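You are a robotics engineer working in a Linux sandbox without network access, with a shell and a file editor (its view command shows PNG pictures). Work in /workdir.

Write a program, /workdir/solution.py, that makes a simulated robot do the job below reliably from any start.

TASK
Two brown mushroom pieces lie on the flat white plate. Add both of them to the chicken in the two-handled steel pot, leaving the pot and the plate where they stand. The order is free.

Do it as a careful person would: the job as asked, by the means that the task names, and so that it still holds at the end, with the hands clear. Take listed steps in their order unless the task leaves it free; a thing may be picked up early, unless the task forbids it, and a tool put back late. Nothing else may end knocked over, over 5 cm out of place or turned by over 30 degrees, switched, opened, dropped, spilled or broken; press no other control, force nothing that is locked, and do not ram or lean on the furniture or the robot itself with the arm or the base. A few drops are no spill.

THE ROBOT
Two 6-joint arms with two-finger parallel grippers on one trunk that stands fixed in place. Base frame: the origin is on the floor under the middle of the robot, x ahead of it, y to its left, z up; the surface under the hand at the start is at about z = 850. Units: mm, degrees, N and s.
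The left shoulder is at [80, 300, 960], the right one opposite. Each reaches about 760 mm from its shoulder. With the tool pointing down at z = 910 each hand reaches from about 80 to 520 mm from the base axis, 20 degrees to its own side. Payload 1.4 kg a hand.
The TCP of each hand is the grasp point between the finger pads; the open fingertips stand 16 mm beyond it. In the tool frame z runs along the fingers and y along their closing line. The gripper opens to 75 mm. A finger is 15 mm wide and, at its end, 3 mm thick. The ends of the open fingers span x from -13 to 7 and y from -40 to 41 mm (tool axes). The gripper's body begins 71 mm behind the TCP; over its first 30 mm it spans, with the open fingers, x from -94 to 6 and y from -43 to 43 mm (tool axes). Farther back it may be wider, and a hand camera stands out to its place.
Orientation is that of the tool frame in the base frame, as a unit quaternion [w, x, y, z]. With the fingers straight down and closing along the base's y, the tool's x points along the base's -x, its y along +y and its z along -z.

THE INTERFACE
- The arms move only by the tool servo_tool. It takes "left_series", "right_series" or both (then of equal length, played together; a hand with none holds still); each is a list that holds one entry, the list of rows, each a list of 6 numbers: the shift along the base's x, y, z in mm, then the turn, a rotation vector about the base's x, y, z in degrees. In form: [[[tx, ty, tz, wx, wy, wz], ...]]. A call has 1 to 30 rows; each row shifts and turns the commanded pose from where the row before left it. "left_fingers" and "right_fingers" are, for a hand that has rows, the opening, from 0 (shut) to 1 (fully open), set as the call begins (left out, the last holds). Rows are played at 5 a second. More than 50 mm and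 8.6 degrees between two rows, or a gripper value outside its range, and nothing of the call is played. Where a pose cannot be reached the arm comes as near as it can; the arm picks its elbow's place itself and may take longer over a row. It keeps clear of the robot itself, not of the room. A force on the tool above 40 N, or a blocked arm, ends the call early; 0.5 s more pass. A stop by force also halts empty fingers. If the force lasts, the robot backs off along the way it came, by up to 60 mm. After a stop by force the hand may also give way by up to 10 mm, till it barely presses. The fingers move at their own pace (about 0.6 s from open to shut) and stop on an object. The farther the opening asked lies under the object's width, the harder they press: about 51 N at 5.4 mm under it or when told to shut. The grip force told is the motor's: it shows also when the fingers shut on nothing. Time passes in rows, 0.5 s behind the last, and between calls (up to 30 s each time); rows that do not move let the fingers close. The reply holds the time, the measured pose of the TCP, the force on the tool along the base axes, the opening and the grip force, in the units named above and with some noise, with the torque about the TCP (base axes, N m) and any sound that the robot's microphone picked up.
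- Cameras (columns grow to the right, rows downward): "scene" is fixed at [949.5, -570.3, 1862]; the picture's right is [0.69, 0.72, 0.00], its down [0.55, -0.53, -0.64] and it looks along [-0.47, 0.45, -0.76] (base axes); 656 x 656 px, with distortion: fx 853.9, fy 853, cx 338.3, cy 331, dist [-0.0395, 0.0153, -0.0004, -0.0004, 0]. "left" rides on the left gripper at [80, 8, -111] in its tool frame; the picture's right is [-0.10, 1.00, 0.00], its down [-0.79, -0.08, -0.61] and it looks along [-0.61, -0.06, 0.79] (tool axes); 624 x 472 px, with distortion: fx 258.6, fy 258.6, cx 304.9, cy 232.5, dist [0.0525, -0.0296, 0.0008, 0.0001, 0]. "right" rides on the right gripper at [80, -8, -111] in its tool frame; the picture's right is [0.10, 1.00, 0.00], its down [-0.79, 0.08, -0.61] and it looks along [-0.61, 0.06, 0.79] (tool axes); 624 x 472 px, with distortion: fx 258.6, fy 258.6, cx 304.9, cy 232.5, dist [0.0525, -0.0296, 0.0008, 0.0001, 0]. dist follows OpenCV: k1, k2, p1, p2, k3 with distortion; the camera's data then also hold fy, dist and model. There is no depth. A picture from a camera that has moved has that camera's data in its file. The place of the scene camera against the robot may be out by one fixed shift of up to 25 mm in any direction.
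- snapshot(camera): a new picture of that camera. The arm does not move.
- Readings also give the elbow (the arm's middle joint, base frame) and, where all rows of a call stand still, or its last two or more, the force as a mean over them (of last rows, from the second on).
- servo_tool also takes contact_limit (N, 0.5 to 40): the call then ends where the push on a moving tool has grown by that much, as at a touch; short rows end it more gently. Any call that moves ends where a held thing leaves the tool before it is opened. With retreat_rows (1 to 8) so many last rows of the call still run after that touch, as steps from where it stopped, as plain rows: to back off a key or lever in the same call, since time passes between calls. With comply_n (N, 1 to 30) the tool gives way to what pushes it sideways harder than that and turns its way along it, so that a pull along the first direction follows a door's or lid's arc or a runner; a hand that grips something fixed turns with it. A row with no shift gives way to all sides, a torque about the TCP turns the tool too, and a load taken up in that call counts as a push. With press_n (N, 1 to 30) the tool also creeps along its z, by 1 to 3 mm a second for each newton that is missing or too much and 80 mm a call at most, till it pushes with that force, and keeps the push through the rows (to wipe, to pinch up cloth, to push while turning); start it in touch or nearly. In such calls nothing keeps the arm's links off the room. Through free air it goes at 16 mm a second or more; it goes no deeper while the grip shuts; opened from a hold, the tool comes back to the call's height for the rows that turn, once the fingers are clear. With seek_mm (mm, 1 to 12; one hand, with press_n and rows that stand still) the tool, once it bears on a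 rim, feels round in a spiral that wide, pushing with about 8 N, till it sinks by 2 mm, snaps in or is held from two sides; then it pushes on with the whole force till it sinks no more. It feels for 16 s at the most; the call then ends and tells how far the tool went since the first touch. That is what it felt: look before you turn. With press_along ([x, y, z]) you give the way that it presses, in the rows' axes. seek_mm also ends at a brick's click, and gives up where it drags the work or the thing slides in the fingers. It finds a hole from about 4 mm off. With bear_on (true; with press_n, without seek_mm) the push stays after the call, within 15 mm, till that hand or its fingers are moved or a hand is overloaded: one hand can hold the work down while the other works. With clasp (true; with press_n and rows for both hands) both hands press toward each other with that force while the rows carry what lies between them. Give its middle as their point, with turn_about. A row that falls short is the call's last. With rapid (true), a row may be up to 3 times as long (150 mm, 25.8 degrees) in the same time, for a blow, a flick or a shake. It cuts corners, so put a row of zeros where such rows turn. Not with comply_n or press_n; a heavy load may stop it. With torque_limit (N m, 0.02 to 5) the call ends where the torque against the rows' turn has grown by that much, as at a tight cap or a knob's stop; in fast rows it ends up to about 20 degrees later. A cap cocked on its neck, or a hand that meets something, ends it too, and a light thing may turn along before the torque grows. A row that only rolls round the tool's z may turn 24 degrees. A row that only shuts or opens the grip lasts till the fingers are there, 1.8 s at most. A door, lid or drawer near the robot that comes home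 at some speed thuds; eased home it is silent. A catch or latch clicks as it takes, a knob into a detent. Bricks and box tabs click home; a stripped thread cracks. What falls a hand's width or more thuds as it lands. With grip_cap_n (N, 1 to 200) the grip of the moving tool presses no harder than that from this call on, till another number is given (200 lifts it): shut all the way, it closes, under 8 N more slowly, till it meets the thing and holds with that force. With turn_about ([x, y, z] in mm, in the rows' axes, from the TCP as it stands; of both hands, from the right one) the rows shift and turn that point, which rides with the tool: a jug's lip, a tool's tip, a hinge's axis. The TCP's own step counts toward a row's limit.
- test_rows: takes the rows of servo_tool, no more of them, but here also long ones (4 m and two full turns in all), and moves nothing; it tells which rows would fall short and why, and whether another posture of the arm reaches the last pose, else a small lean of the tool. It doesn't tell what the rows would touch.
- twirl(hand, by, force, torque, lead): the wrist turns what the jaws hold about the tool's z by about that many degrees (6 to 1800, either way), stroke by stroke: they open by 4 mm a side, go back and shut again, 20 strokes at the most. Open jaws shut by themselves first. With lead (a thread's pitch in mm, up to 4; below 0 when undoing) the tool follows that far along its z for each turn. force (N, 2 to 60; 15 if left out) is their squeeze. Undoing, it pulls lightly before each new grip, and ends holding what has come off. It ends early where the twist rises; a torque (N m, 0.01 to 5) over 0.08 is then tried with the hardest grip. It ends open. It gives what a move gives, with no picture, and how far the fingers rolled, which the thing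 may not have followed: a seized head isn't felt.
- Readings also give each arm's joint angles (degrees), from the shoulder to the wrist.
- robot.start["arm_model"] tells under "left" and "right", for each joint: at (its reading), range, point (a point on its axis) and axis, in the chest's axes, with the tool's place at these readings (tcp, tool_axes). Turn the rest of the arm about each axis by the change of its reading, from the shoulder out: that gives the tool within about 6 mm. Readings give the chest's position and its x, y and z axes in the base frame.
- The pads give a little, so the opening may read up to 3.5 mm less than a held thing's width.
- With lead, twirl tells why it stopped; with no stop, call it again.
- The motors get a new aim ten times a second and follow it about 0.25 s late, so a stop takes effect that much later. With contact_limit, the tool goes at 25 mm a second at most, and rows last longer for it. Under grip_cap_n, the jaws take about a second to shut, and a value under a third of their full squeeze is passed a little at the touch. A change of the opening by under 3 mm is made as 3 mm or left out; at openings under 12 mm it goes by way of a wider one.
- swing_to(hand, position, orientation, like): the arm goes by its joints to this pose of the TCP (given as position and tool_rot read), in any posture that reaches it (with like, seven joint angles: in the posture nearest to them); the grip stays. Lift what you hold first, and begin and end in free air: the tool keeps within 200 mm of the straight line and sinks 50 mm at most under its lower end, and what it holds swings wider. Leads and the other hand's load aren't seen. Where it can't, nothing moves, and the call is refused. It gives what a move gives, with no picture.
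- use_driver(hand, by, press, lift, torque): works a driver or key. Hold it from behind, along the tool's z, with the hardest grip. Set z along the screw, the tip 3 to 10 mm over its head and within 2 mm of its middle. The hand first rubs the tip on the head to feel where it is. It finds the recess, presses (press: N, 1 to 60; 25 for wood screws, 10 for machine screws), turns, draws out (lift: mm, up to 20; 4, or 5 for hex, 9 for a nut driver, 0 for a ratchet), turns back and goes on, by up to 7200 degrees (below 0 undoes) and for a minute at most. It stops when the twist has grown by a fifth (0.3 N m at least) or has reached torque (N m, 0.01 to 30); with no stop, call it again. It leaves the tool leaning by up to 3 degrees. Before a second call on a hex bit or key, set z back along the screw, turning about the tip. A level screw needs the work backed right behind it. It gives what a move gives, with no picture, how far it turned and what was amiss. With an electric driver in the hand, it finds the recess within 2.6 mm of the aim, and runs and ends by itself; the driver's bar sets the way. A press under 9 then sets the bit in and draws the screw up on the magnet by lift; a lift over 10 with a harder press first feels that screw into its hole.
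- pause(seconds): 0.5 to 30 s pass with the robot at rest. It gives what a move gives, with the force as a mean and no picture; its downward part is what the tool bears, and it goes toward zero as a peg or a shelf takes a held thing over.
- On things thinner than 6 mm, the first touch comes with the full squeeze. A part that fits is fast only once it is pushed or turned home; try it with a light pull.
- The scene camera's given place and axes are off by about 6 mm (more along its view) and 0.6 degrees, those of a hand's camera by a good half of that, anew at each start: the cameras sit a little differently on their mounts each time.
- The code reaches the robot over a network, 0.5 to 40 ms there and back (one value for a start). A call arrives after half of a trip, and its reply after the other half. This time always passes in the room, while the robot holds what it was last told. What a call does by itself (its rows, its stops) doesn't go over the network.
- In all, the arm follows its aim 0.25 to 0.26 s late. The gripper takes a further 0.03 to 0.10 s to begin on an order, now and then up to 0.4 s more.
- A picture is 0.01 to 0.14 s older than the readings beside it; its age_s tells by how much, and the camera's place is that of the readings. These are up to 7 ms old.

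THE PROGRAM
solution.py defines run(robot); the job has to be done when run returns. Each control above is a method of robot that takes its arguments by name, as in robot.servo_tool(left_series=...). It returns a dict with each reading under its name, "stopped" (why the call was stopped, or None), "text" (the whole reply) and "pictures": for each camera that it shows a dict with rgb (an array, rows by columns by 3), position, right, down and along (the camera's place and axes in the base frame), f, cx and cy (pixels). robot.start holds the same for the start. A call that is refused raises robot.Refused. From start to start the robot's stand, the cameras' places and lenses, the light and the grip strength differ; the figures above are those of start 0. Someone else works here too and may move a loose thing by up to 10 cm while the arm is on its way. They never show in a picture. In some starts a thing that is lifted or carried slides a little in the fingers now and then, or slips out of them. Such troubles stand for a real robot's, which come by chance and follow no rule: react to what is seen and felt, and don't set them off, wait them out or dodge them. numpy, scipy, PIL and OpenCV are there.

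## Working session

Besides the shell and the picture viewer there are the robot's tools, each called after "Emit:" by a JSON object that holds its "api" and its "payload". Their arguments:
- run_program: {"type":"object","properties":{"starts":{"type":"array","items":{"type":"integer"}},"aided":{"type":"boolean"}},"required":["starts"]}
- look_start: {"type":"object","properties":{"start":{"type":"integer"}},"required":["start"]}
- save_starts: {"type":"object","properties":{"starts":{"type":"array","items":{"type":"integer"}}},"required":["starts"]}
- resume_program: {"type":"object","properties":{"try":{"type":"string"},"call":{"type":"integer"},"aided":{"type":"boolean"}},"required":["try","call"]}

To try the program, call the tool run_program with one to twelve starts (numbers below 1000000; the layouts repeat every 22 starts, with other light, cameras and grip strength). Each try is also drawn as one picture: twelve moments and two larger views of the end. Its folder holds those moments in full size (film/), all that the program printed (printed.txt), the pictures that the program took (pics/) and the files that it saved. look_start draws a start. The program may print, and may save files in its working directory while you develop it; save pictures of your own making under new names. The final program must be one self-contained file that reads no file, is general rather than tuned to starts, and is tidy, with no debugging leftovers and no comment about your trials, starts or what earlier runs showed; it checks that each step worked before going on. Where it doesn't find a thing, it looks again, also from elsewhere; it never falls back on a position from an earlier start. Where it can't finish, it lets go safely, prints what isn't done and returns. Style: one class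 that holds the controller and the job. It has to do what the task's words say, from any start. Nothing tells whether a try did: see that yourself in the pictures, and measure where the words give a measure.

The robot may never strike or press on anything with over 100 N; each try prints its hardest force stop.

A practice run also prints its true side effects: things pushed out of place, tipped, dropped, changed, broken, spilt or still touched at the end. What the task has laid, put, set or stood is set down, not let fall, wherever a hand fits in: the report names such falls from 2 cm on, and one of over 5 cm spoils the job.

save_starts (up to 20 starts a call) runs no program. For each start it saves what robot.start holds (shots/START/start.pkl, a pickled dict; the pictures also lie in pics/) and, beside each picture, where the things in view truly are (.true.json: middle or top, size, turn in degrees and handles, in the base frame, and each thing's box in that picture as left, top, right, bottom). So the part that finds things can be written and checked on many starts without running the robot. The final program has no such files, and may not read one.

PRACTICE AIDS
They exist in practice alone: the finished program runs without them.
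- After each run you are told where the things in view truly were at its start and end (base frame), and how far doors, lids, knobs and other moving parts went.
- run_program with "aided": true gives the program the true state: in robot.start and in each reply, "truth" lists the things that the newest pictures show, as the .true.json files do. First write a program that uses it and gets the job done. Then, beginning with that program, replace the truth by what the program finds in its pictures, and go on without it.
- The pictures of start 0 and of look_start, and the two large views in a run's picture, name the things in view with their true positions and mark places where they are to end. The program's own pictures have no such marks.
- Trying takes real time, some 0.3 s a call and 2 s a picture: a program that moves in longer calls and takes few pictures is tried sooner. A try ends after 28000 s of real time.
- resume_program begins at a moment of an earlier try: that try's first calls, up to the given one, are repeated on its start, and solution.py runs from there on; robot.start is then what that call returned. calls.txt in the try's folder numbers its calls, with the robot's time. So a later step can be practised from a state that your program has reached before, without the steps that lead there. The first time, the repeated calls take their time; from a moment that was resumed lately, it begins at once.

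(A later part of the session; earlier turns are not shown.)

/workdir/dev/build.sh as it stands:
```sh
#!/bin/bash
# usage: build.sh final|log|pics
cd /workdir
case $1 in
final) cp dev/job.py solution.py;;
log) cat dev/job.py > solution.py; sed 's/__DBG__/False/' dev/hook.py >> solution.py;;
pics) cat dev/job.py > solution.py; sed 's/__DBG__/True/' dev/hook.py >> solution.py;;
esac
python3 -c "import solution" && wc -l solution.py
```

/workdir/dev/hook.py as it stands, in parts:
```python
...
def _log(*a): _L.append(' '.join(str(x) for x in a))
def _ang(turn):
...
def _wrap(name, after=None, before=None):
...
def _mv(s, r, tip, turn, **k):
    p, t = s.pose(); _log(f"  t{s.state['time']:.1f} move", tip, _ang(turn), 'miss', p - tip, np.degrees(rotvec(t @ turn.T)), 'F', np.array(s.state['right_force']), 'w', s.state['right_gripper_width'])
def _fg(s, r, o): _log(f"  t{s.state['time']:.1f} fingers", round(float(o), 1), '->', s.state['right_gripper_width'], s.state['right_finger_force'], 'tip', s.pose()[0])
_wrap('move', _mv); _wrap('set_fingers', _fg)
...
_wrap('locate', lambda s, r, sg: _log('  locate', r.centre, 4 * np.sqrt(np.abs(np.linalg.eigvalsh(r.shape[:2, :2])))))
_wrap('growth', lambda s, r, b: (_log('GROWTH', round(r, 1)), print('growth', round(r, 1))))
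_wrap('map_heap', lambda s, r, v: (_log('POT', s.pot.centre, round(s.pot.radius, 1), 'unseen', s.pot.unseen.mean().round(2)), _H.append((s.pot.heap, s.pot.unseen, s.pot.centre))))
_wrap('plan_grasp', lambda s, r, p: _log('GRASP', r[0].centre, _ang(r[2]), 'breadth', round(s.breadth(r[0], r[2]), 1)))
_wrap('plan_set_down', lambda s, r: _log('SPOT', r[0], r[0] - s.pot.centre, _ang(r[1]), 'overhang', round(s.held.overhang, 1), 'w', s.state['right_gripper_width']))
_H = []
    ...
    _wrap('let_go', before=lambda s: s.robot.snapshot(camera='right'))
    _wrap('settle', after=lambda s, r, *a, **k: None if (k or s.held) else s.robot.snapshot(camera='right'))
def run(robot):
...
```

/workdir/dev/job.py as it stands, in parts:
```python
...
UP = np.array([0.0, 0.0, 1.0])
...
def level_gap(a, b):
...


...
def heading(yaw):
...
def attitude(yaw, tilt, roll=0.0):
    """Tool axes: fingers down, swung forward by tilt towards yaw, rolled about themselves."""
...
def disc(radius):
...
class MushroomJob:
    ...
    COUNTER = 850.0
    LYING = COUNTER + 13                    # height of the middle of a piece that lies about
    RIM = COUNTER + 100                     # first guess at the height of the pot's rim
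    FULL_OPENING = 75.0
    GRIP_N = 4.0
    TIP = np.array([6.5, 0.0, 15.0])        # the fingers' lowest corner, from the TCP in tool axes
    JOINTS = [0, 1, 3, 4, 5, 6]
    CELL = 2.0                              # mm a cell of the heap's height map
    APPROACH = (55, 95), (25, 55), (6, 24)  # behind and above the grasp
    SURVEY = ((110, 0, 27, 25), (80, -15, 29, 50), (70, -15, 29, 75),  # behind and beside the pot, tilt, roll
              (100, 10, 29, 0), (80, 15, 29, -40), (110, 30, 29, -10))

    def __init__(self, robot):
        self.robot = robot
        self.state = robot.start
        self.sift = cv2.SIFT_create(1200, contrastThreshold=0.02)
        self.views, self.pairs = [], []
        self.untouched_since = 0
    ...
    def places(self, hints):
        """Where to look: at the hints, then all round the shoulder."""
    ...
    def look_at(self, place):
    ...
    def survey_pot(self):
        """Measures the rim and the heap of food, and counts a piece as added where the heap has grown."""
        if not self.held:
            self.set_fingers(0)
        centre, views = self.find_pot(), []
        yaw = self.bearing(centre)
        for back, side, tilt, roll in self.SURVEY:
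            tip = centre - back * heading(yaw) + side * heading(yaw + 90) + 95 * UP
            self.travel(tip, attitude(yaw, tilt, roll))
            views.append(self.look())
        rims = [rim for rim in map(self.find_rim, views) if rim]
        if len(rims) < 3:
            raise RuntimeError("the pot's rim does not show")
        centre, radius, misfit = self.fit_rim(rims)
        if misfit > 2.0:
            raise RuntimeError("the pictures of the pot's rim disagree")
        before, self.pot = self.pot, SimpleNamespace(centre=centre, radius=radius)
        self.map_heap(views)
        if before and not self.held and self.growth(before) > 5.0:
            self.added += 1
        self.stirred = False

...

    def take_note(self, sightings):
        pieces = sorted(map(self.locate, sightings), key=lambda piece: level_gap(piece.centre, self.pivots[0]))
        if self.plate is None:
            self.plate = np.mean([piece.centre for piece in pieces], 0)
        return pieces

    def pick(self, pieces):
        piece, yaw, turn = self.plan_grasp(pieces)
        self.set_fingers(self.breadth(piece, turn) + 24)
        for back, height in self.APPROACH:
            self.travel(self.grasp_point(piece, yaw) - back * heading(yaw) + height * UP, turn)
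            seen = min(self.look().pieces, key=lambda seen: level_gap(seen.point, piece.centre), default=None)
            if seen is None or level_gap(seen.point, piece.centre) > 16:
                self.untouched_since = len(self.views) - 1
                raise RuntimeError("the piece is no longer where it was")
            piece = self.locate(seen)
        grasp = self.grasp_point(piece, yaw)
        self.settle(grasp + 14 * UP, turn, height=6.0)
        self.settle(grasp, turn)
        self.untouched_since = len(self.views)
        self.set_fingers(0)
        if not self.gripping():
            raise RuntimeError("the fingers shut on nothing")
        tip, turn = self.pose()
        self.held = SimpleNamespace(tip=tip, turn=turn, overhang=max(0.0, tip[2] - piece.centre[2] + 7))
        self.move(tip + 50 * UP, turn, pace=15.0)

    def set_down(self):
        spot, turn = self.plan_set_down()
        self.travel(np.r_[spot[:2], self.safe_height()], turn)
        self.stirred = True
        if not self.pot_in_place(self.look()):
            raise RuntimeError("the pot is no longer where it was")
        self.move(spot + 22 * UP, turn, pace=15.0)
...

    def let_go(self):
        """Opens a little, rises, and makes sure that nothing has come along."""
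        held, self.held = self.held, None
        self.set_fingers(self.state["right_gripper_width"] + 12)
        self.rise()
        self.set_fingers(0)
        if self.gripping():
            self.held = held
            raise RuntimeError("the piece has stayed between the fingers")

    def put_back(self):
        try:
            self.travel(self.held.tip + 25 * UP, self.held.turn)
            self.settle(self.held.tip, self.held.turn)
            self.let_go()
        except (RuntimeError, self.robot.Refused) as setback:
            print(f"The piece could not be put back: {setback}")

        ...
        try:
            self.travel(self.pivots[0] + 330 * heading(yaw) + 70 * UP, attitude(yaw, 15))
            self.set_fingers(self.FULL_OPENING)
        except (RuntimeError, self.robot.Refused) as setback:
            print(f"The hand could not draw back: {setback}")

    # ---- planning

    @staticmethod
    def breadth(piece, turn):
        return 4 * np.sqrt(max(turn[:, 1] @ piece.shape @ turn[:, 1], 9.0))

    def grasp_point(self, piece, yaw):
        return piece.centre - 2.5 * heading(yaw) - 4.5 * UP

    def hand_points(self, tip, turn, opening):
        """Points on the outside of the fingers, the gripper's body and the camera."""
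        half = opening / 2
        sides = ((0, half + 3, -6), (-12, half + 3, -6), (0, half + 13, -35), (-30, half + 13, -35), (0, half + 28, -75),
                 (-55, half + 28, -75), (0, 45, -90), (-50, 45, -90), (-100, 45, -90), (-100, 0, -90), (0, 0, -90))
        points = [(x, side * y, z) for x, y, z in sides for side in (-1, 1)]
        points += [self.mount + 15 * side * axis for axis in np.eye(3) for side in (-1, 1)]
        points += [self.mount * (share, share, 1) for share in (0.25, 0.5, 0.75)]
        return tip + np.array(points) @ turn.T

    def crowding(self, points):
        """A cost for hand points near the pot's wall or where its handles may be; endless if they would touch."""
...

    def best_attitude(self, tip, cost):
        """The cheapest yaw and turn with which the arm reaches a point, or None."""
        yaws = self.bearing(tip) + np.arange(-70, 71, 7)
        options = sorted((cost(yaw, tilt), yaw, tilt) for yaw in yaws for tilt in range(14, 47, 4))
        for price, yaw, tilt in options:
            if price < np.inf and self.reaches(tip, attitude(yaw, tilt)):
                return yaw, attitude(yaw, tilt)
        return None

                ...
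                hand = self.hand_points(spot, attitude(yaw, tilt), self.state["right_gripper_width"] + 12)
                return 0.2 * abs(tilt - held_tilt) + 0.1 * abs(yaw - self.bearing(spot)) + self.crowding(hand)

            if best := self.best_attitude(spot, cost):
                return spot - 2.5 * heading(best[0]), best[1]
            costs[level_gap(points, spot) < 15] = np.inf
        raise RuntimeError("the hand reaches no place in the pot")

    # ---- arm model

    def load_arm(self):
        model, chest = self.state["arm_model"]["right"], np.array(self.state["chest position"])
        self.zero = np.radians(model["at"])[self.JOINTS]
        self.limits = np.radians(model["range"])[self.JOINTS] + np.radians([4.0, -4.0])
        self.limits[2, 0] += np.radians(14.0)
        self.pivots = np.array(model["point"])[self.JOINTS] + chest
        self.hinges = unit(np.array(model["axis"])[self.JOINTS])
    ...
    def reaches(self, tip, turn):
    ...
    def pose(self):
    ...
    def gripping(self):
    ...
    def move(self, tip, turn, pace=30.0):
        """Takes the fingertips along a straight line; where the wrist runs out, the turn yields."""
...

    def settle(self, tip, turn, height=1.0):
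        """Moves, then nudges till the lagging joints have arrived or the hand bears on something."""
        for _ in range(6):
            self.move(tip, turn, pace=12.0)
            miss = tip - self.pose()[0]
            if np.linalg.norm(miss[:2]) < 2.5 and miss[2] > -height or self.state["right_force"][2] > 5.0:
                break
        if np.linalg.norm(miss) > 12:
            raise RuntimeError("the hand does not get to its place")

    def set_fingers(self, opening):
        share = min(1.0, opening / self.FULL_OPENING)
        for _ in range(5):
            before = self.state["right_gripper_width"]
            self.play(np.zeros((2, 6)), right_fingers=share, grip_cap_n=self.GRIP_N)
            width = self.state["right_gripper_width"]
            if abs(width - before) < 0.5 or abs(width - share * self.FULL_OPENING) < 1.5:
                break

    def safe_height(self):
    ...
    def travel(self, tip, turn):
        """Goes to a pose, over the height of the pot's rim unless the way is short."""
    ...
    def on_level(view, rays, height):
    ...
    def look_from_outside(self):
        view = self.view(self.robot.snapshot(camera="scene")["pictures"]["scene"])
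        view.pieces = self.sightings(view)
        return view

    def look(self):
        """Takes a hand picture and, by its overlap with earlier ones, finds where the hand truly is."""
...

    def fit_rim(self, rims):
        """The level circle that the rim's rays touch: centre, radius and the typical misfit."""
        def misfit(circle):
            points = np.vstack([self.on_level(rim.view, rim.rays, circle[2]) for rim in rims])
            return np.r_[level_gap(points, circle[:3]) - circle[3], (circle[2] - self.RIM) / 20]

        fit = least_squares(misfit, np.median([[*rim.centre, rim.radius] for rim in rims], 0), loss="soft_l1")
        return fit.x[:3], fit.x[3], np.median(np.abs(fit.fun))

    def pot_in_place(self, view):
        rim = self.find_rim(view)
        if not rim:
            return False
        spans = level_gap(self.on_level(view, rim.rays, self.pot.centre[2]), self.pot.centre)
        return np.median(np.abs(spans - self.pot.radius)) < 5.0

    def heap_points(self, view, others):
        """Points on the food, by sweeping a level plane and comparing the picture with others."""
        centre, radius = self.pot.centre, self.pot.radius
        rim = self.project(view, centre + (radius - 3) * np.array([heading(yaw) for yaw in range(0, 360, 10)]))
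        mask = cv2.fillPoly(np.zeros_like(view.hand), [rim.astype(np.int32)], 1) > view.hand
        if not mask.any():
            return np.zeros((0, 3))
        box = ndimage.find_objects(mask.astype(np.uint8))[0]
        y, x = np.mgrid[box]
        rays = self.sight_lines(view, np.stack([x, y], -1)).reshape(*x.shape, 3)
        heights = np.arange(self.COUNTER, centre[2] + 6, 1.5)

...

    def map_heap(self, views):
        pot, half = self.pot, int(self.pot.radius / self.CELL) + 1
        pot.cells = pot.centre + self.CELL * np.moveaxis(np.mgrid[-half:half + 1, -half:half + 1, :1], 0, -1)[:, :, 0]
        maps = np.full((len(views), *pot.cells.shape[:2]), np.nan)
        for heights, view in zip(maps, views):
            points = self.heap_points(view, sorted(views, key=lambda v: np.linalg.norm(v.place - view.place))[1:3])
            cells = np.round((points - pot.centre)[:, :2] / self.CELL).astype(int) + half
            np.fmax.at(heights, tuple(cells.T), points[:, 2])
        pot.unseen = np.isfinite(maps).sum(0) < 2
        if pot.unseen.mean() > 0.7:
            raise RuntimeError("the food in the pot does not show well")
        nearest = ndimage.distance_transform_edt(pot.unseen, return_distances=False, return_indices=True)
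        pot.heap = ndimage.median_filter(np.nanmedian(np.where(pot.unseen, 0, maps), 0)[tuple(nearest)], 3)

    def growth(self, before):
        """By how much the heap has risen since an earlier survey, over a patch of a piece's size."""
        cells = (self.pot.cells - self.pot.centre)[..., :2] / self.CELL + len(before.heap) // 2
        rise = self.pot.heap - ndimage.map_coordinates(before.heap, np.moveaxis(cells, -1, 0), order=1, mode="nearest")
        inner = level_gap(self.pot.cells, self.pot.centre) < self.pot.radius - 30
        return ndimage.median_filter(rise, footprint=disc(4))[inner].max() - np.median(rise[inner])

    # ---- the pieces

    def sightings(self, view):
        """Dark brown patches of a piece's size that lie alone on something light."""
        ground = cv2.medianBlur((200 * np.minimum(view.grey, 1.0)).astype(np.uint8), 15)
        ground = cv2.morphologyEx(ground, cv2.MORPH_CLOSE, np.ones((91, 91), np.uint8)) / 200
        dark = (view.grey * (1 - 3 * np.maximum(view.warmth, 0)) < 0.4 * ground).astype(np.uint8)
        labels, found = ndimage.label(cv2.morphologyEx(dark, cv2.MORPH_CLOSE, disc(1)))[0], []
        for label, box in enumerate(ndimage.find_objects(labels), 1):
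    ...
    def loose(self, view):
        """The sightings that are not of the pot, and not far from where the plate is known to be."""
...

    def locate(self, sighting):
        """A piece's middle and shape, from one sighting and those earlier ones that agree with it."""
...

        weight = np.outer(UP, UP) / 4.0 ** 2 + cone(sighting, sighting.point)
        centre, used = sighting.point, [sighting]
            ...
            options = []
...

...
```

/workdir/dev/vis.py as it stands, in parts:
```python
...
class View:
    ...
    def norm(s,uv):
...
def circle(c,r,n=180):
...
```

View /tmp/m.png

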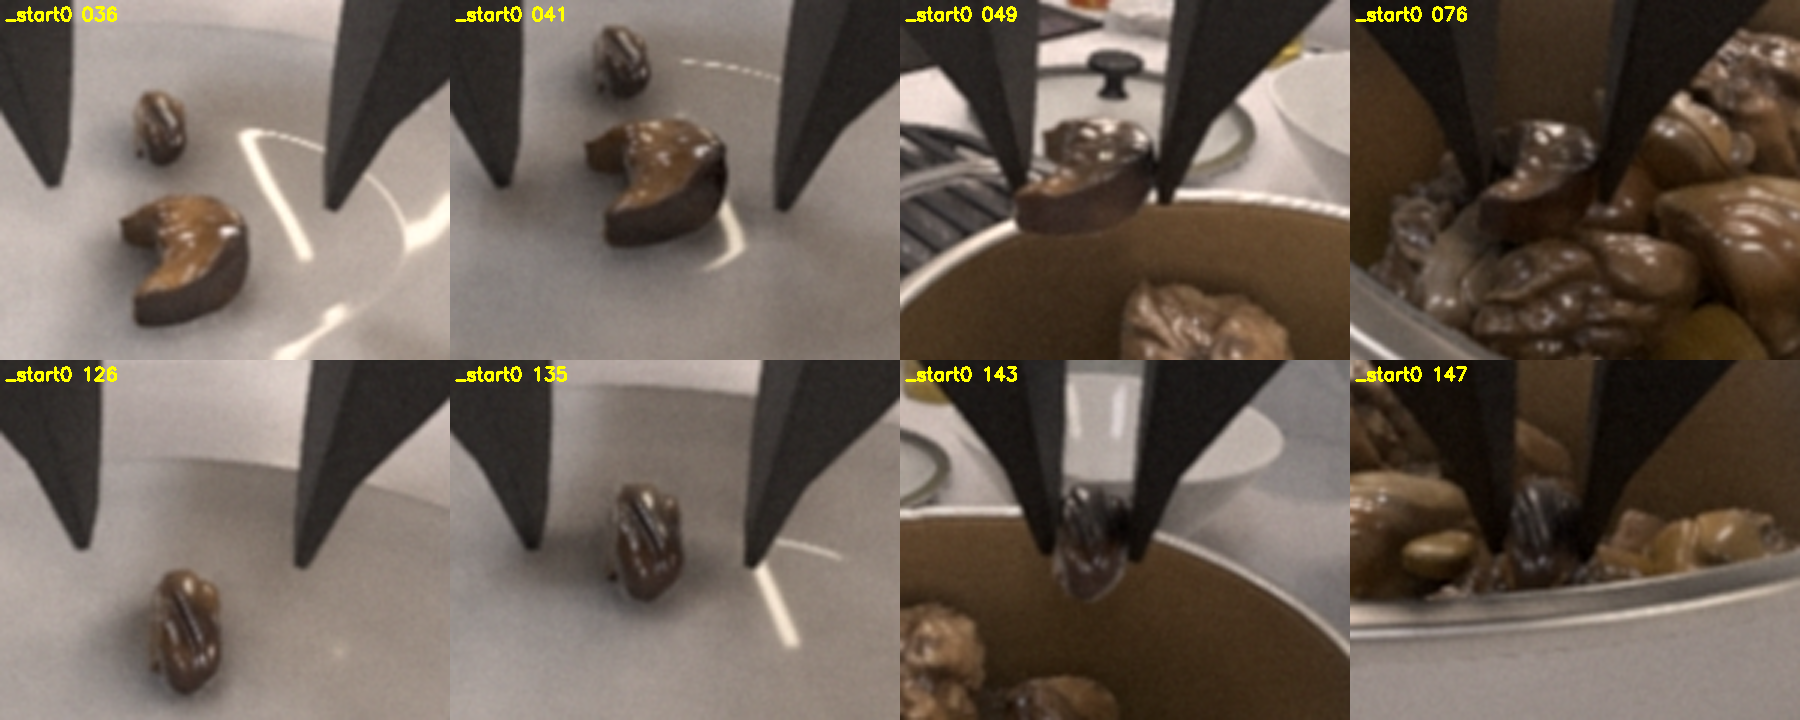

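```bash
cd /workdir && python3 - <<'EOF'
s=open('dev/job.py').read()
def rep(a,b,cnt=1):
    global s
    assert s.count(a)>=1,a
    s=s.replace(a,b)
def between(a,b,new):
    global s
    i=s.index(a); j=s.index(b,i); s=s[:i]+new+s[j:]
rep("    APPROACH = (55, 95), (25, 55), (6, 24)  # behind and above the grasp\n","    APPROACH = 140, 75, 30                  # places to look from, back along the fingers from the grasp\n")
between("        rims = [rim for rim in map(self.find_rim, views) if rim]","    def take_note",'''        pot = SimpleNamespace(views=views, rims=[rim for rim in map(self.find_rim, views) if rim])
        if len(pot.rims) < 3 or self.fit_rim(pot) > 2.0:
            raise RuntimeError("the pictures of the pot's rim disagree")
        before, self.pot, self.stirred = self.pot, pot, False
        if before and not self.held and self.growth(before, pot) > 7.0:
            self.added += 1

    def find_pieces(self):
        """The pieces outside the pot, the nearest first; looks further afield while one is missing."""
        self.set_fingers(self.FULL_OPENING)
        hints = [seen.point for view in self.views[self.untouched_since:] for seen in self.loose(view)][-1:]
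        if self.plate is not None:
            hints += [self.plate, (self.plate + self.pot.centre) / 2]
        for place in hints:
            if found := self.loose(self.look_at(place)):
                return self.take_note(found)
        hints = [seen.point for seen in self.loose(self.look_from_outside())]
        for place in self.places(hints) if self.added < self.PIECES else hints:
            if found := self.loose(self.look_at(place)):
                return self.take_note(found)
        return []

''')
between("    def pick(self, pieces):","    def let_go",'''    def pick(self, pieces):
        piece, turn = self.plan_grasp(pieces)
        self.set_fingers(self.breadth(piece, turn) + 24)
        for back in self.APPROACH:
            self.travel(self.grasp_point(piece, turn) - back * turn[:, 2], turn)
            piece = self.follow(piece, self.look())
        self.untouched_since = len(self.views)
        self.lower(self.grasp_point(piece, turn), turn)
        self.set_fingers(0)
        if not self.gripping():
            raise RuntimeError("the fingers shut on nothing")
        tip, turn = self.pose()
        self.held = SimpleNamespace(tip=tip, turn=turn, overhang=max(0.0, tip[2] - piece.centre[2] + 7))
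        self.move(tip + 50 * UP, turn, pace=15.0)

    def set_down(self):
        spot, turn = self.plan_set_down()
        self.travel(np.r_[(self.pot.centre + spot)[:2], self.safe_height()], turn)
        self.stirred = True
        if not self.pot_in_place(self.look()):
            raise RuntimeError("the pot is no longer where it was")
        self.move(self.pot.centre + spot + 28 * UP, turn, pace=15.0)
        self.look()
        self.lower(self.pot.centre + spot, turn)
        self.let_go()

''')
rep("self.settle(self.held.tip, self.held.turn)","self.lower(self.held.tip, self.held.turn)")
between("    def grasp_point","    def hand_points",'''    @staticmethod
    def grasp_point(piece, turn):
        return piece.centre - 2.5 * np.cross(turn[:, 1], UP) - 4.0 * UP

''')
between("    def best_attitude","    # ---- arm model",'''    def best_turn(self, tip, cost):
        """The cheapest turn with which the arm reaches a point, or None."""
        bearing = self.bearing(tip)
        options = sorted((cost(attitude(bearing + yaw, tilt), yaw, tilt), yaw, tilt)
                         for yaw in range(-70, 71, 7) for tilt in range(14, 47, 4))
        turns = (attitude(bearing + yaw, tilt) for price, yaw, tilt in options if price < np.inf)
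        return next((turn for turn in turns if self.reaches(tip, turn)), None)

    def plan_grasp(self, pieces):
        """Takes a piece across its narrow side, with room for the hand all the way down."""
        for piece in pieces:
            def cost(turn, yaw, tilt):
                breadth = self.breadth(piece, turn)
                hand = self.hand_points(self.grasp_point(piece, turn), turn, breadth + 24)
                way = hand - np.arange(0, self.APPROACH[0], 15)[:, None, None] * turn[:, 2]
                jostle = sum(max(0, 25 - np.linalg.norm(hand - other.centre, axis=1).min())
                             for other in pieces if other is not piece)
                return breadth + 0.1 * abs(tilt - 30) + 0.04 * abs(yaw) + self.crowding(way) + jostle

            turn = self.best_turn(piece.centre, cost)
            if turn is not None:
                return piece, turn
        raise RuntimeError("the piece lies where the hand cannot take it")

    def plan_set_down(self):
        """The spot, from the rim's middle, where a piece can tumble least, and the turn that gets there."""
        heap = self.map_heap(self.pot)
        y, x = np.mgrid[-10:11, -10:11] * self.CELL
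        touch = ndimage.grey_dilation(heap.heights, structure=-(x * x + y * y) / 100, footprint=disc(10))
        rest = ndimage.grey_erosion(ndimage.grey_dilation(heap.heights, footprint=disc(3)), footprint=disc(11))
        out, beyond = np.linalg.norm(heap.cells, axis=-1), heap.cells @ heading(self.bearing(self.pot.centre))[:2]
        costs = ndimage.gaussian_filter(touch - rest + 10.0 * heap.unseen, 1.5) + 0.05 * out + 0.2 * np.maximum(beyond, 0)
        costs[out > self.pot.radius - 45] = np.inf
        held_tilt = np.degrees(np.arccos(-self.held.turn[2, 2]))
        while costs.min() < np.inf:
            cell = np.unravel_index(costs.argmin(), costs.shape)
            spot = np.r_[heap.cells[cell], touch[cell] + self.held.overhang + 1]

            def cost(turn, yaw, tilt):
                hand = self.hand_points(self.pot.centre + spot, turn, self.state["right_gripper_width"] + 12)
                return 0.2 * abs(tilt - held_tilt) + 0.1 * abs(yaw) + self.crowding(hand)

            turn = self.best_turn(self.pot.centre + spot, cost)
            if turn is not None:
                return spot - 2.5 * np.cross(turn[:, 1], UP), turn
            costs[level_gap(heap.cells, spot[:2]) < 15] = np.inf
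        raise RuntimeError("the hand reaches no place in the pot")

''')
between("    def settle(self","    def set_fingers",'''    def lower(self, tip, turn):
        """Comes down to a point, and nudges the lagging joints on till they are there or the hand bears."""
        self.move(tip, turn, pace=12.0)
        for allowed in (1.5, 2.5, 3.5, 4.5, 5.5):
            here, axes = self.pose()
            if level_gap(here, tip) > 6:
                self.move(tip, axes)
            elif here[2] - tip[2] > allowed and self.state["right_force"][2] < 6.0:
                self.move(np.r_[here[:2], tip[2]], axes)
            else:
                break
        if np.linalg.norm(self.pose()[0] - tip) > 14:
            raise RuntimeError("the hand does not get to its place")

''')
rep('''        view.pieces = self.sightings(view)
        return view

    def place_view''','''        if self.pot:
            self.fit_rim(self.pot)
        view.pieces = self.sightings(view)
        return view

    def place_view''')
between("    def fit_rim","    def pot_in_place",'''    def fit_rim(self, pot):
        """Gives the pot the level circle that the rays to its rim touch; returns the typical misfit."""
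        def misfit(circle):
            points = np.vstack([self.on_level(rim.view, rim.rays, circle[2]) for rim in pot.rims])
            return np.r_[level_gap(points, circle[:3]) - circle[3], (circle[2] - self.RIM) / 20]

        fit = least_squares(misfit, np.median([[*rim.centre, rim.radius] for rim in pot.rims], 0), loss="soft_l1")
        pot.centre, pot.radius = fit.x[:3], fit.x[3]
        return np.median(np.abs(fit.fun))

''')
rep("def heap_points(self, view, others):","def heap_points(self, pot, view):")
rep("        centre, radius = self.pot.centre, self.pot.radius\n","        centre, radius = pot.centre, pot.radius\n        others = sorted(pot.views, key=lambda other: np.linalg.norm(other.place - view.place))[1:3]\n")
between("    def map_heap","    # ---- the pieces",'''    def map_heap(self, pot):
        """The heights of the food on a grid, all measured from the middle of the rim."""
        half = int(pot.radius / self.CELL) + 1
        cells = self.CELL * np.moveaxis(np.mgrid[-half:half + 1, -half:half + 1], 0, -1)
        maps = np.full((len(pot.views), *cells.shape[:2]), np.nan)
        for heights, view in zip(maps, pot.views):
            points = self.heap_points(pot, view) - pot.centre
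            np.fmax.at(heights, tuple(np.round(points[:, :2].T / self.CELL).astype(int) + half), points[:, 2])
        unseen = np.isfinite(maps).sum(0) < 2
        if unseen.mean() > 0.7:
            self.stirred = True
            raise RuntimeError("the food in the pot does not show well")
        nearest = ndimage.distance_transform_edt(unseen, return_distances=False, return_indices=True)
        heights = np.nanmedian(np.where(unseen, 0, maps), 0)[tuple(nearest)]
        return SimpleNamespace(cells=cells, heights=ndimage.median_filter(heights, 3), unseen=unseen)

    def growth(self, before, after):
        """By how much the heap has risen between two surveys, over a patch of a piece's size."""
        old, new = self.map_heap(before), self.map_heap(after)
        cells = np.moveaxis(new.cells, -1, 0) / self.CELL + len(old.cells) // 2
        rise = new.heights - ndimage.map_coordinates(old.heights, cells, order=1, mode="nearest")
        inner = np.linalg.norm(new.cells, axis=-1) < after.radius - 30
        return ndimage.median_filter(rise, footprint=disc(4))[inner].max() - np.median(rise[inner])

''')
rep("    def locate(self, sighting):",'''    def follow(self, piece, view):
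        """The same piece, measured anew with the latest picture."""
        towards = (piece.centre - view.place) @ view.axes
        offsets = [np.linalg.norm(np.cross(seen.ray, towards)) for seen in view.pieces]
        if min(offsets, default=np.inf) > 10:
            self.untouched_since = len(self.views) - 1
            raise RuntimeError("the piece is no longer where it was")
        return self.locate(view.pieces[np.argmin(offsets)])

    def locate(self, sighting):''')
rep("np.outer(UP, UP) / 4.0 ** 2","np.outer(UP, UP) / 6.0 ** 2")
open('dev/job.py','w').write(s)

h=open('dev/hook.py').read()
h=h.replace("""lambda s, r, b: (_log('GROWTH', round(r, 1)), print('growth', round(r, 1)))""","""lambda s, r, b, a: _log('GROWTH', round(r, 1))""")
h=h.replace("""_log('POT', s.pot.centre, round(s.pot.radius, 1), 'unseen', s.pot.unseen.mean().round(2)), _H.append((s.pot.heap, s.pot.unseen, s.pot.centre))""","""_log('POT', v.centre, round(v.radius, 1), 'unseen', r.unseen.mean().round(2)), _H.append((r.heights, r.unseen, v.centre))""")
h=h.replace("_ang(r[2]), 'breadth', round(s.breadth(r[0], r[2]), 1)","_ang(r[1]), 'breadth', round(s.breadth(r[0], r[1]), 1)")
h=h.replace("_log('SPOT', r[0], r[0] - s.pot.centre,","_log('SPOT', r[0] + s.pot.centre, r[0],")
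h=h.replace("'w', s.state['right_gripper_width'])\ndef _fg","'w', s.state['right_gripper_width'], s.state['right_finger_force'])\ndef _fg")
h=h.replace("_wrap('settle', after","_wrap('lower', after")
h=h.replace("_H = []\n","_H = []\n_wrap('lower', lambda s, r, tip, turn: _log('LOWERED', 'held' if s.held else 'open', s.pose()[0] - tip, np.array(s.state['right_force'])))\n")
open('dev/hook.py','w').write(h)
EOF
dev/build.sh pics; python3 -m pyflakes dev/job.py 2>/dev/null
```

```text
805 solution.py
```

Emit:
{"api": "run_program", "payload": {"starts": [1,2,3,4,5,6]}}

```text
start 1: the program ran to its end; ended at 171 s after 110 calls; force stops 0; side effects: mushroom broken; chicken was pushed out of place; picture: runs/006_start1/film.png
truly, at the start (base frame, mm): mushroom piece middle [471.0, 99.0, 863.0], turned -90.0 degrees; mushroom piece middle [468.0, 40.0, 862.0], turned -90.0 degrees; chicken piece middle [538.0, -217.0, 908.0], turned -98.0 degrees; chicken piece middle [573.0, -243.0, 904.0], turned -151.0 degrees; chicken piece middle [561.0, -191.0, 897.0], turned -84.0 degrees; chicken piece middle [597.0, -211.0, 890.0], turned -140.0 degrees; chicken piece middle [575.0, -154.0, 896.0], turned -60.0 degrees; ginger slice middle [611.0, -188.0, 903.0], turned -1.0 degrees; steel pot middle [610.0, -180.0, 901.0], turned -90.0 degrees; chicken piece middle [634.0, -241.0, 866.0], turned 20.0 degrees; chicken piece middle [639.0, -250.0, 892.0], turned -156.0 degrees; side plate middle [470.0, 70.0, 860.0], turned -90.0 degrees; chicken piece middle [640.0, -205.0, 880.0], turned -133.0 degrees; chicken piece middle [625.0, -170.0, 897.0], turned -18.0 degrees; chicken piece middle [615.0, -133.0, 910.0], turned -97.0 degrees;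 chicken piece middle [669.0, -227.0, 879.0], turned -75.0 degrees
truly, at the end (base frame, mm): mushroom piece middle [592.0, -220.0, 903.0], turned 135.0 degrees; mushroom piece middle [581.0, -140.0, 912.0], turned -129.0 degrees; chicken piece middle [563.0, -178.0, 894.0], turned -82.0 degrees; chicken piece middle [537.0, -223.0, 877.0], turned -63.0 degrees; chicken piece middle [575.0, -150.0, 895.0], turned -68.0 degrees; chicken piece middle [569.0, -241.0, 895.0], turned -162.0 degrees; chicken piece middle [616.0, -134.0, 908.0], turned -95.0 degrees; steel pot middle [610.0, -180.0, 901.0], turned -90.0 degrees; side plate middle [470.0, 70.0, 860.0], turned -90.0 degrees; chicken piece middle [603.0, -212.0, 886.0], turned -131.0 degrees; ginger slice middle [616.0, -191.0, 899.0], turned -7.0 degrees; chicken piece middle [625.0, -171.0, 897.0], turned -19.0 degrees; chicken piece middle [591.0, -245.0, 865.0], turned -29.0 degrees; chicken piece middle [651.0, -132.0, 910.0], turned -112.0 degrees; chicken piece middle [641.0, -252.0, 891.0], turned -163.0 degrees; chicken piece middle [648.0, -202.0, 880.0], turned -122.0 degrees
Both mushroom pieces are in the pot.

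start 2: the program ran to its end; ended at 171 s after 110 calls; force stops 0; side effects: mushroom broken; picture: runs/006_start2/film.png
truly, at the start (base frame, mm): mushroom piece middle [471.0, 149.0, 863.0], turned -90.0 degrees; mushroom piece middle [468.0, 90.0, 862.0], turned -90.0 degrees; side plate middle [470.0, 120.0, 860.0], turned -90.0 degrees; chicken piece middle [538.0, -167.0, 908.0], turned -98.0 degrees; chicken piece middle [573.0, -193.0, 904.0], turned -151.0 degrees; chicken piece middle [561.0, -141.0, 897.0], turned -84.0 degrees; chicken piece middle [597.0, -161.0, 890.0], turned -140.0 degrees; chicken piece middle [535.0, -94.0, 892.0], turned -123.0 degrees; chicken piece middle [549.0, -104.0, 869.0], turned -114.0 degrees; ginger slice middle [588.0, -128.0, 889.0], turned -93.0 degrees; chicken piece middle [575.0, -104.0, 896.0], turned -60.0 degrees; chicken piece middle [592.0, -114.0, 869.0], turned -128.0 degrees; ginger slice middle [611.0, -138.0, 903.0], turned -1.0 degrees; steel pot middle [610.0, -130.0, 901.0], turned -90.0 degrees; chicken piece middle [624.0, -140.0, 869.0], turned 51.0 degrees; chicken piece middle [566.0, -76.0, 892.0], turned -133.0 degrees
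truly, at the end (base frame, mm): mushroom piece middle [592.0, -165.0, 911.0], turned 168.0 degrees; mushroom piece middle [577.0, -89.0, 910.0], turned -126.0 degrees; chicken piece middle [533.0, -93.0, 891.0], turned -122.0 degrees; chicken piece middle [543.0, -181.0, 895.0], turned -44.0 degrees; chicken piece middle [556.0, -145.0, 896.0], turned -69.0 degrees; chicken piece middle [547.0, -104.0, 869.0], turned -113.0 degrees; chicken piece middle [559.0, -69.0, 890.0], turned -132.0 degrees; chicken piece middle [575.0, -97.0, 893.0], turned -56.0 degrees; chicken piece middle [576.0, -196.0, 904.0], turned -147.0 degrees; chicken piece middle [593.0, -68.0, 896.0], turned -73.0 degrees; chicken piece middle [597.0, -162.0, 890.0], turned -140.0 degrees; chicken piece middle [591.0, -114.0, 869.0], turned -129.0 degrees; steel pot middle [609.0, -130.0, 901.0], turned -90.0 degrees; chicken piece middle [614.0, -83.0, 907.0], turned -95.0 degrees; chicken piece middle [624.0, -120.0, 897.0], turned -15.0 degrees; ginger slice middle [621.0, -148.0, 889.0], turned -11.0 degrees
Both mushroom pieces are in the pot.

start 3: the program ran to its end; ended at 183 s after 113 calls; force stops 0; side effects: mushroom broken; picture: runs/006_start3/film.png
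truly, at the start (base frame, mm): mushroom piece middle [421.0, 149.0, 863.0], turned -90.0 degrees; pot top [560.0, -130.0, 854.0], turned -90.0 degrees; mushroom piece middle [418.0, 90.0, 862.0], turned -90.0 degrees; chicken piece middle [488.0, -167.0, 908.0], turned -98.0 degrees; chicken piece middle [523.0, -193.0, 904.0], turned -151.0 degrees; chicken piece middle [534.0, -191.0, 865.0], turned -24.0 degrees; side plate middle [420.0, 120.0, 860.0], turned -90.0 degrees; chicken piece middle [511.0, -141.0, 897.0], turned -84.0 degrees; chicken piece middle [547.0, -161.0, 890.0], turned -140.0 degrees; chicken piece middle [589.0, -200.0, 892.0], turned -156.0 degrees; chicken piece middle [499.0, -104.0, 869.0], turned -114.0 degrees; ginger slice middle [538.0, -128.0, 889.0], turned -93.0 degrees; chicken piece middle [485.0, -94.0, 892.0], turned -123.0 degrees; ginger slice middle [561.0, -138.0, 903.0], turned -1.0 degrees; steel pot middle [560.0, -130.0, 901.0], turned -90.0 degrees; chicken piece middle [574.0, -140.0, 869.0], turned 51.0 degrees
truly, at the end (base frame, mm): mushroom piece middle [541.0, -134.0, 899.0], turned 164.0 degrees; pot top [560.0, -130.0, 854.0], turned -90.0 degrees; mushroom piece middle [524.0, -117.0, 906.0], turned 164.0 degrees; side plate middle [420.0, 120.0, 860.0], turned -90.0 degrees; chicken piece middle [485.0, -94.0, 892.0], turned -124.0 degrees; hob plus key middle [612.0, 605.0, 856.0], slid to -0.0 (shut 0.0, open 2.0); chicken piece middle [515.0, -76.0, 892.0], turned -133.0 degrees; chicken piece middle [499.0, -104.0, 869.0], turned -114.0 degrees; chicken piece middle [488.0, -167.0, 907.0], turned -96.0 degrees; chicken piece middle [526.0, -102.0, 896.0], turned -60.0 degrees; chicken piece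 middle [511.0, -141.0, 897.0], turned -84.0 degrees; hob power key middle [612.0, 685.0, 856.0], slid to -0.0 (shut 0.0, open 2.0); chicken piece middle [536.0, -70.0, 869.0], turned -162.0 degrees; chicken piece middle [545.0, -68.0, 896.0], turned -68.0 degrees; trivet middle [625.0, 150.0, 859.0], turned -90.0 degrees; chicken piece middle [542.0, -114.0, 869.0], turned -128.0 degrees
truly, parts that move: hob plus key slides from 0 (shut) to 2 (open) mm: -0 at the start, -0 to -0 on the way, -0 at the end; hob power key slides from 0 (shut) to 2 (open) mm: -0 at the start, -0 to -0 on the way, -0 at the end; right ring key slides from 0 (shut) to 2 (open) mm: -0 at the start, -0 to -0 on the way, -0 at the end
Not done: 1 of 2 pieces seen to be in the pot; no other piece was found outside it.

start 4: the program ran to its end; ended at 167 s after 107 calls; force stops 0; side effects: none; picture: runs/006_start4/film.png
truly, at the start (base frame, mm): mushroom piece middle [471.0, 99.0, 863.0], turned -90.0 degrees; pot top [610.0, -180.0, 854.0], turned -90.0 degrees; mushroom piece middle [468.0, 40.0, 862.0], turned -90.0 degrees; chicken piece middle [538.0, -217.0, 908.0], turned -98.0 degrees; chicken piece middle [573.0, -243.0, 904.0], turned -151.0 degrees; chicken piece middle [561.0, -191.0, 897.0], turned -84.0 degrees; chicken piece middle [584.0, -241.0, 865.0], turned -24.0 degrees; chicken piece middle [535.0, -144.0, 892.0], turned -123.0 degrees; chicken piece middle [549.0, -154.0, 869.0], turned -114.0 degrees; chicken piece middle [597.0, -211.0, 890.0], turned -140.0 degrees; ginger slice middle [588.0, -178.0, 889.0], turned -93.0 degrees; chicken piece middle [575.0, -154.0, 896.0], turned -60.0 degrees; chicken piece middle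 [592.0, -164.0, 869.0], turned -128.0 degrees; ginger slice middle [611.0, -188.0, 903.0], turned -1.0 degrees; chicken piece middle [566.0, -126.0, 892.0], turned -133.0 degrees; side plate middle [470.0, 70.0, 860.0], turned -90.0 degrees
truly, at the end (base frame, mm): mushroom piece middle [590.0, -186.0, 901.0], turned -177.0 degrees; pot top [610.0, -180.0, 854.0], turned -90.0 degrees; mushroom piece middle [580.0, -145.0, 911.0], turned -135.0 degrees; chicken piece middle [534.0, -144.0, 892.0], turned -125.0 degrees; chicken piece middle [537.0, -221.0, 893.0], turned -52.0 degrees; chicken piece middle [549.0, -154.0, 869.0], turned -114.0 degrees; chicken piece middle [565.0, -126.0, 892.0], turned -133.0 degrees; chicken piece middle [563.0, -194.0, 896.0], turned -79.0 degrees; chicken piece middle [552.0, -203.0, 867.0], turned -69.0 degrees; chicken piece middle [575.0, -153.0, 895.0], turned -60.0 degrees; chicken piece middle [594.0, -118.0, 896.0], turned -68.0 degrees; chicken piece middle [577.0, -244.0, 903.0], turned -160.0 degrees; chicken piece middle [585.0, -120.0, 869.0], turned -162.0 degrees; chicken piece middle [592.0, -163.0, 869.0], turned -128.0 degrees; chicken piece middle [615.0, -133.0, 909.0], turned -96.0 degrees; chicken piece middle [600.0, -214.0, 890.0], turned -142.0 degrees
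Both mushroom pieces are in the pot.

start 5: the program ran to its end; ended at 236 s after 151 calls; force stops 0; side effects: chicken was pushed out of place; picture: runs/006_start5/film.png
truly, at the start (base frame, mm): mushroom piece middle [471.0, 149.0, 863.0], turned -90.0 degrees; mushroom piece middle [468.0, 90.0, 862.0], turned -90.0 degrees; side plate middle [470.0, 120.0, 860.0], turned -90.0 degrees; chicken piece middle [538.0, -167.0, 908.0], turned -98.0 degrees; chicken piece middle [573.0, -193.0, 904.0], turned -151.0 degrees; chicken piece middle [561.0, -141.0, 897.0], turned -84.0 degrees; chicken piece middle [597.0, -161.0, 890.0], turned -140.0 degrees; chicken piece middle [535.0, -94.0, 892.0], turned -123.0 degrees; chicken piece middle [549.0, -104.0, 869.0], turned -114.0 degrees; ginger slice middle [588.0, -128.0, 889.0], turned -93.0 degrees; chicken piece middle [639.0, -200.0, 892.0], turned -156.0 degrees; chicken piece middle [575.0, -104.0, 896.0], turned -60.0 degrees; chicken piece middle [592.0, -114.0, 869.0], turned -128.0 degrees; ginger slice middle [611.0, -138.0, 903.0], turned -1.0 degrees; steel pot middle [610.0, -130.0, 901.0], turned -90.0 degrees; chicken piece middle [624.0, -140.0, 869.0], turned 51.0 degrees
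truly, at the end (base frame, mm): mushroom piece middle [592.0, -169.0, 908.0], turned 162.0 degrees; mushroom piece middle [570.0, -79.0, 910.0], turned -107.0 degrees; side plate middle [470.0, 120.0, 860.0], turned -91.0 degrees; right ring key middle [662.0, 480.0, 856.0], slid to -0.0 (shut 0.0, open 2.0); hob plus key middle [662.0, 605.0, 856.0], slid to -0.0 (shut 0.0, open 2.0); chicken piece middle [529.0, -95.0, 896.0], turned -132.0 degrees; chicken piece middle [552.0, -74.0, 888.0], turned -132.0 degrees; chicken piece middle [538.0, -106.0, 869.0], turned -112.0 degrees
truly, parts that move: right ring key slides from 0 (shut) to 2 (open) mm: -0 at the start, -0 to -0 on the way, -0 at the end; hob plus key slides from 0 (shut) to 2 (open) mm: -0 at the start, -0 to -0 on the way, -0 at the end
Setback: the piece has slipped out of the fingers
Setback: the piece has slipped out of the fingers
Not done: 1 of 2 pieces seen to be in the pot; no other piece was found outside it.

start 6: the program ran to its end; ended at 165 s after 106 calls; force stops 0; side effects: mushroom broken; picture: runs/006_start6/film.png
truly, at the start (base frame, mm): mushroom piece middle [421.0, 149.0, 863.0], turned -90.0 degrees; mushroom piece middle [418.0, 90.0, 862.0], turned -90.0 degrees; chicken piece middle [488.0, -167.0, 908.0], turned -98.0 degrees; side plate middle [420.0, 120.0, 860.0], turned -90.0 degrees; chicken piece middle [511.0, -141.0, 897.0], turned -84.0 degrees; chicken piece middle [547.0, -161.0, 890.0], turned -140.0 degrees; chicken piece middle [499.0, -104.0, 869.0], turned -114.0 degrees; chicken piece middle [485.0, -94.0, 892.0], turned -123.0 degrees; ginger slice middle [538.0, -128.0, 889.0], turned -93.0 degrees; ginger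 slice middle [561.0, -138.0, 903.0], turned -1.0 degrees; chicken piece middle [542.0, -114.0, 869.0], turned -128.0 degrees; steel pot middle [560.0, -130.0, 901.0], turned -90.0 degrees; chicken piece middle [525.0, -104.0, 896.0], turned -60.0 degrees; chicken piece middle [590.0, -155.0, 880.0], turned -133.0 degrees; chicken piece middle [575.0, -120.0, 897.0], turned -18.0 degrees; chicken piece middle [516.0, -76.0, 892.0], turned -133.0 degrees
truly, at the end (base frame, mm): mushroom piece middle [550.0, -163.0, 913.0], turned -161.0 degrees; mushroom piece middle [529.0, -94.0, 912.0], turned -125.0 degrees; chicken piece middle [485.0, -94.0, 892.0], turned -123.0 degrees; chicken piece middle [488.0, -167.0, 906.0], turned -95.0 degrees; chicken piece middle [511.0, -141.0, 897.0], turned -83.0 degrees; chicken piece middle [499.0, -104.0, 869.0], turned -114.0 degrees; chicken piece middle [516.0, -76.0, 892.0], turned -133.0 degrees; chicken piece middle [525.0, -104.0, 896.0], turned -60.0 degrees; chicken piece middle [523.0, -193.0, 904.0], turned -151.0 degrees; ginger slice middle [538.0, -128.0, 888.0], turned -94.0 degrees; chicken piece middle [545.0, -68.0, 896.0], turned -68.0 degrees; chicken piece middle [547.0, -162.0, 890.0], turned -141.0 degrees; chicken piece middle [542.0, -114.0, 869.0], turned -128.0 degrees; ginger slice middle [561.0, -138.0, 903.0], turned -1.0 degrees; chicken piece middle [565.0, -83.0, 910.0], turned -97.0 degrees; steel pot middle [560.0, -130.0, 901.0], turned -90.0 degrees
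truly, parts that move: right ring key slides from 0 (shut) to 2 (open) mm: -0 at the start, -0 to -0 on the way, -0 at the end; hob plus key slides from 0 (shut) to 2 (open) mm: -0 at the start, -0 to -0 on the way, -0 at the end; hob power key slides from 0 (shut) to 2 (open) mm: -0 at the start, -0 to -0 on the way, -0 at the end; left food cupboard door turns from 0 (shut) to 108 (open) degrees: 0 at the start, 0 to 0 on the way, 0 at the end
Both mushroom pieces are in the pot.
```

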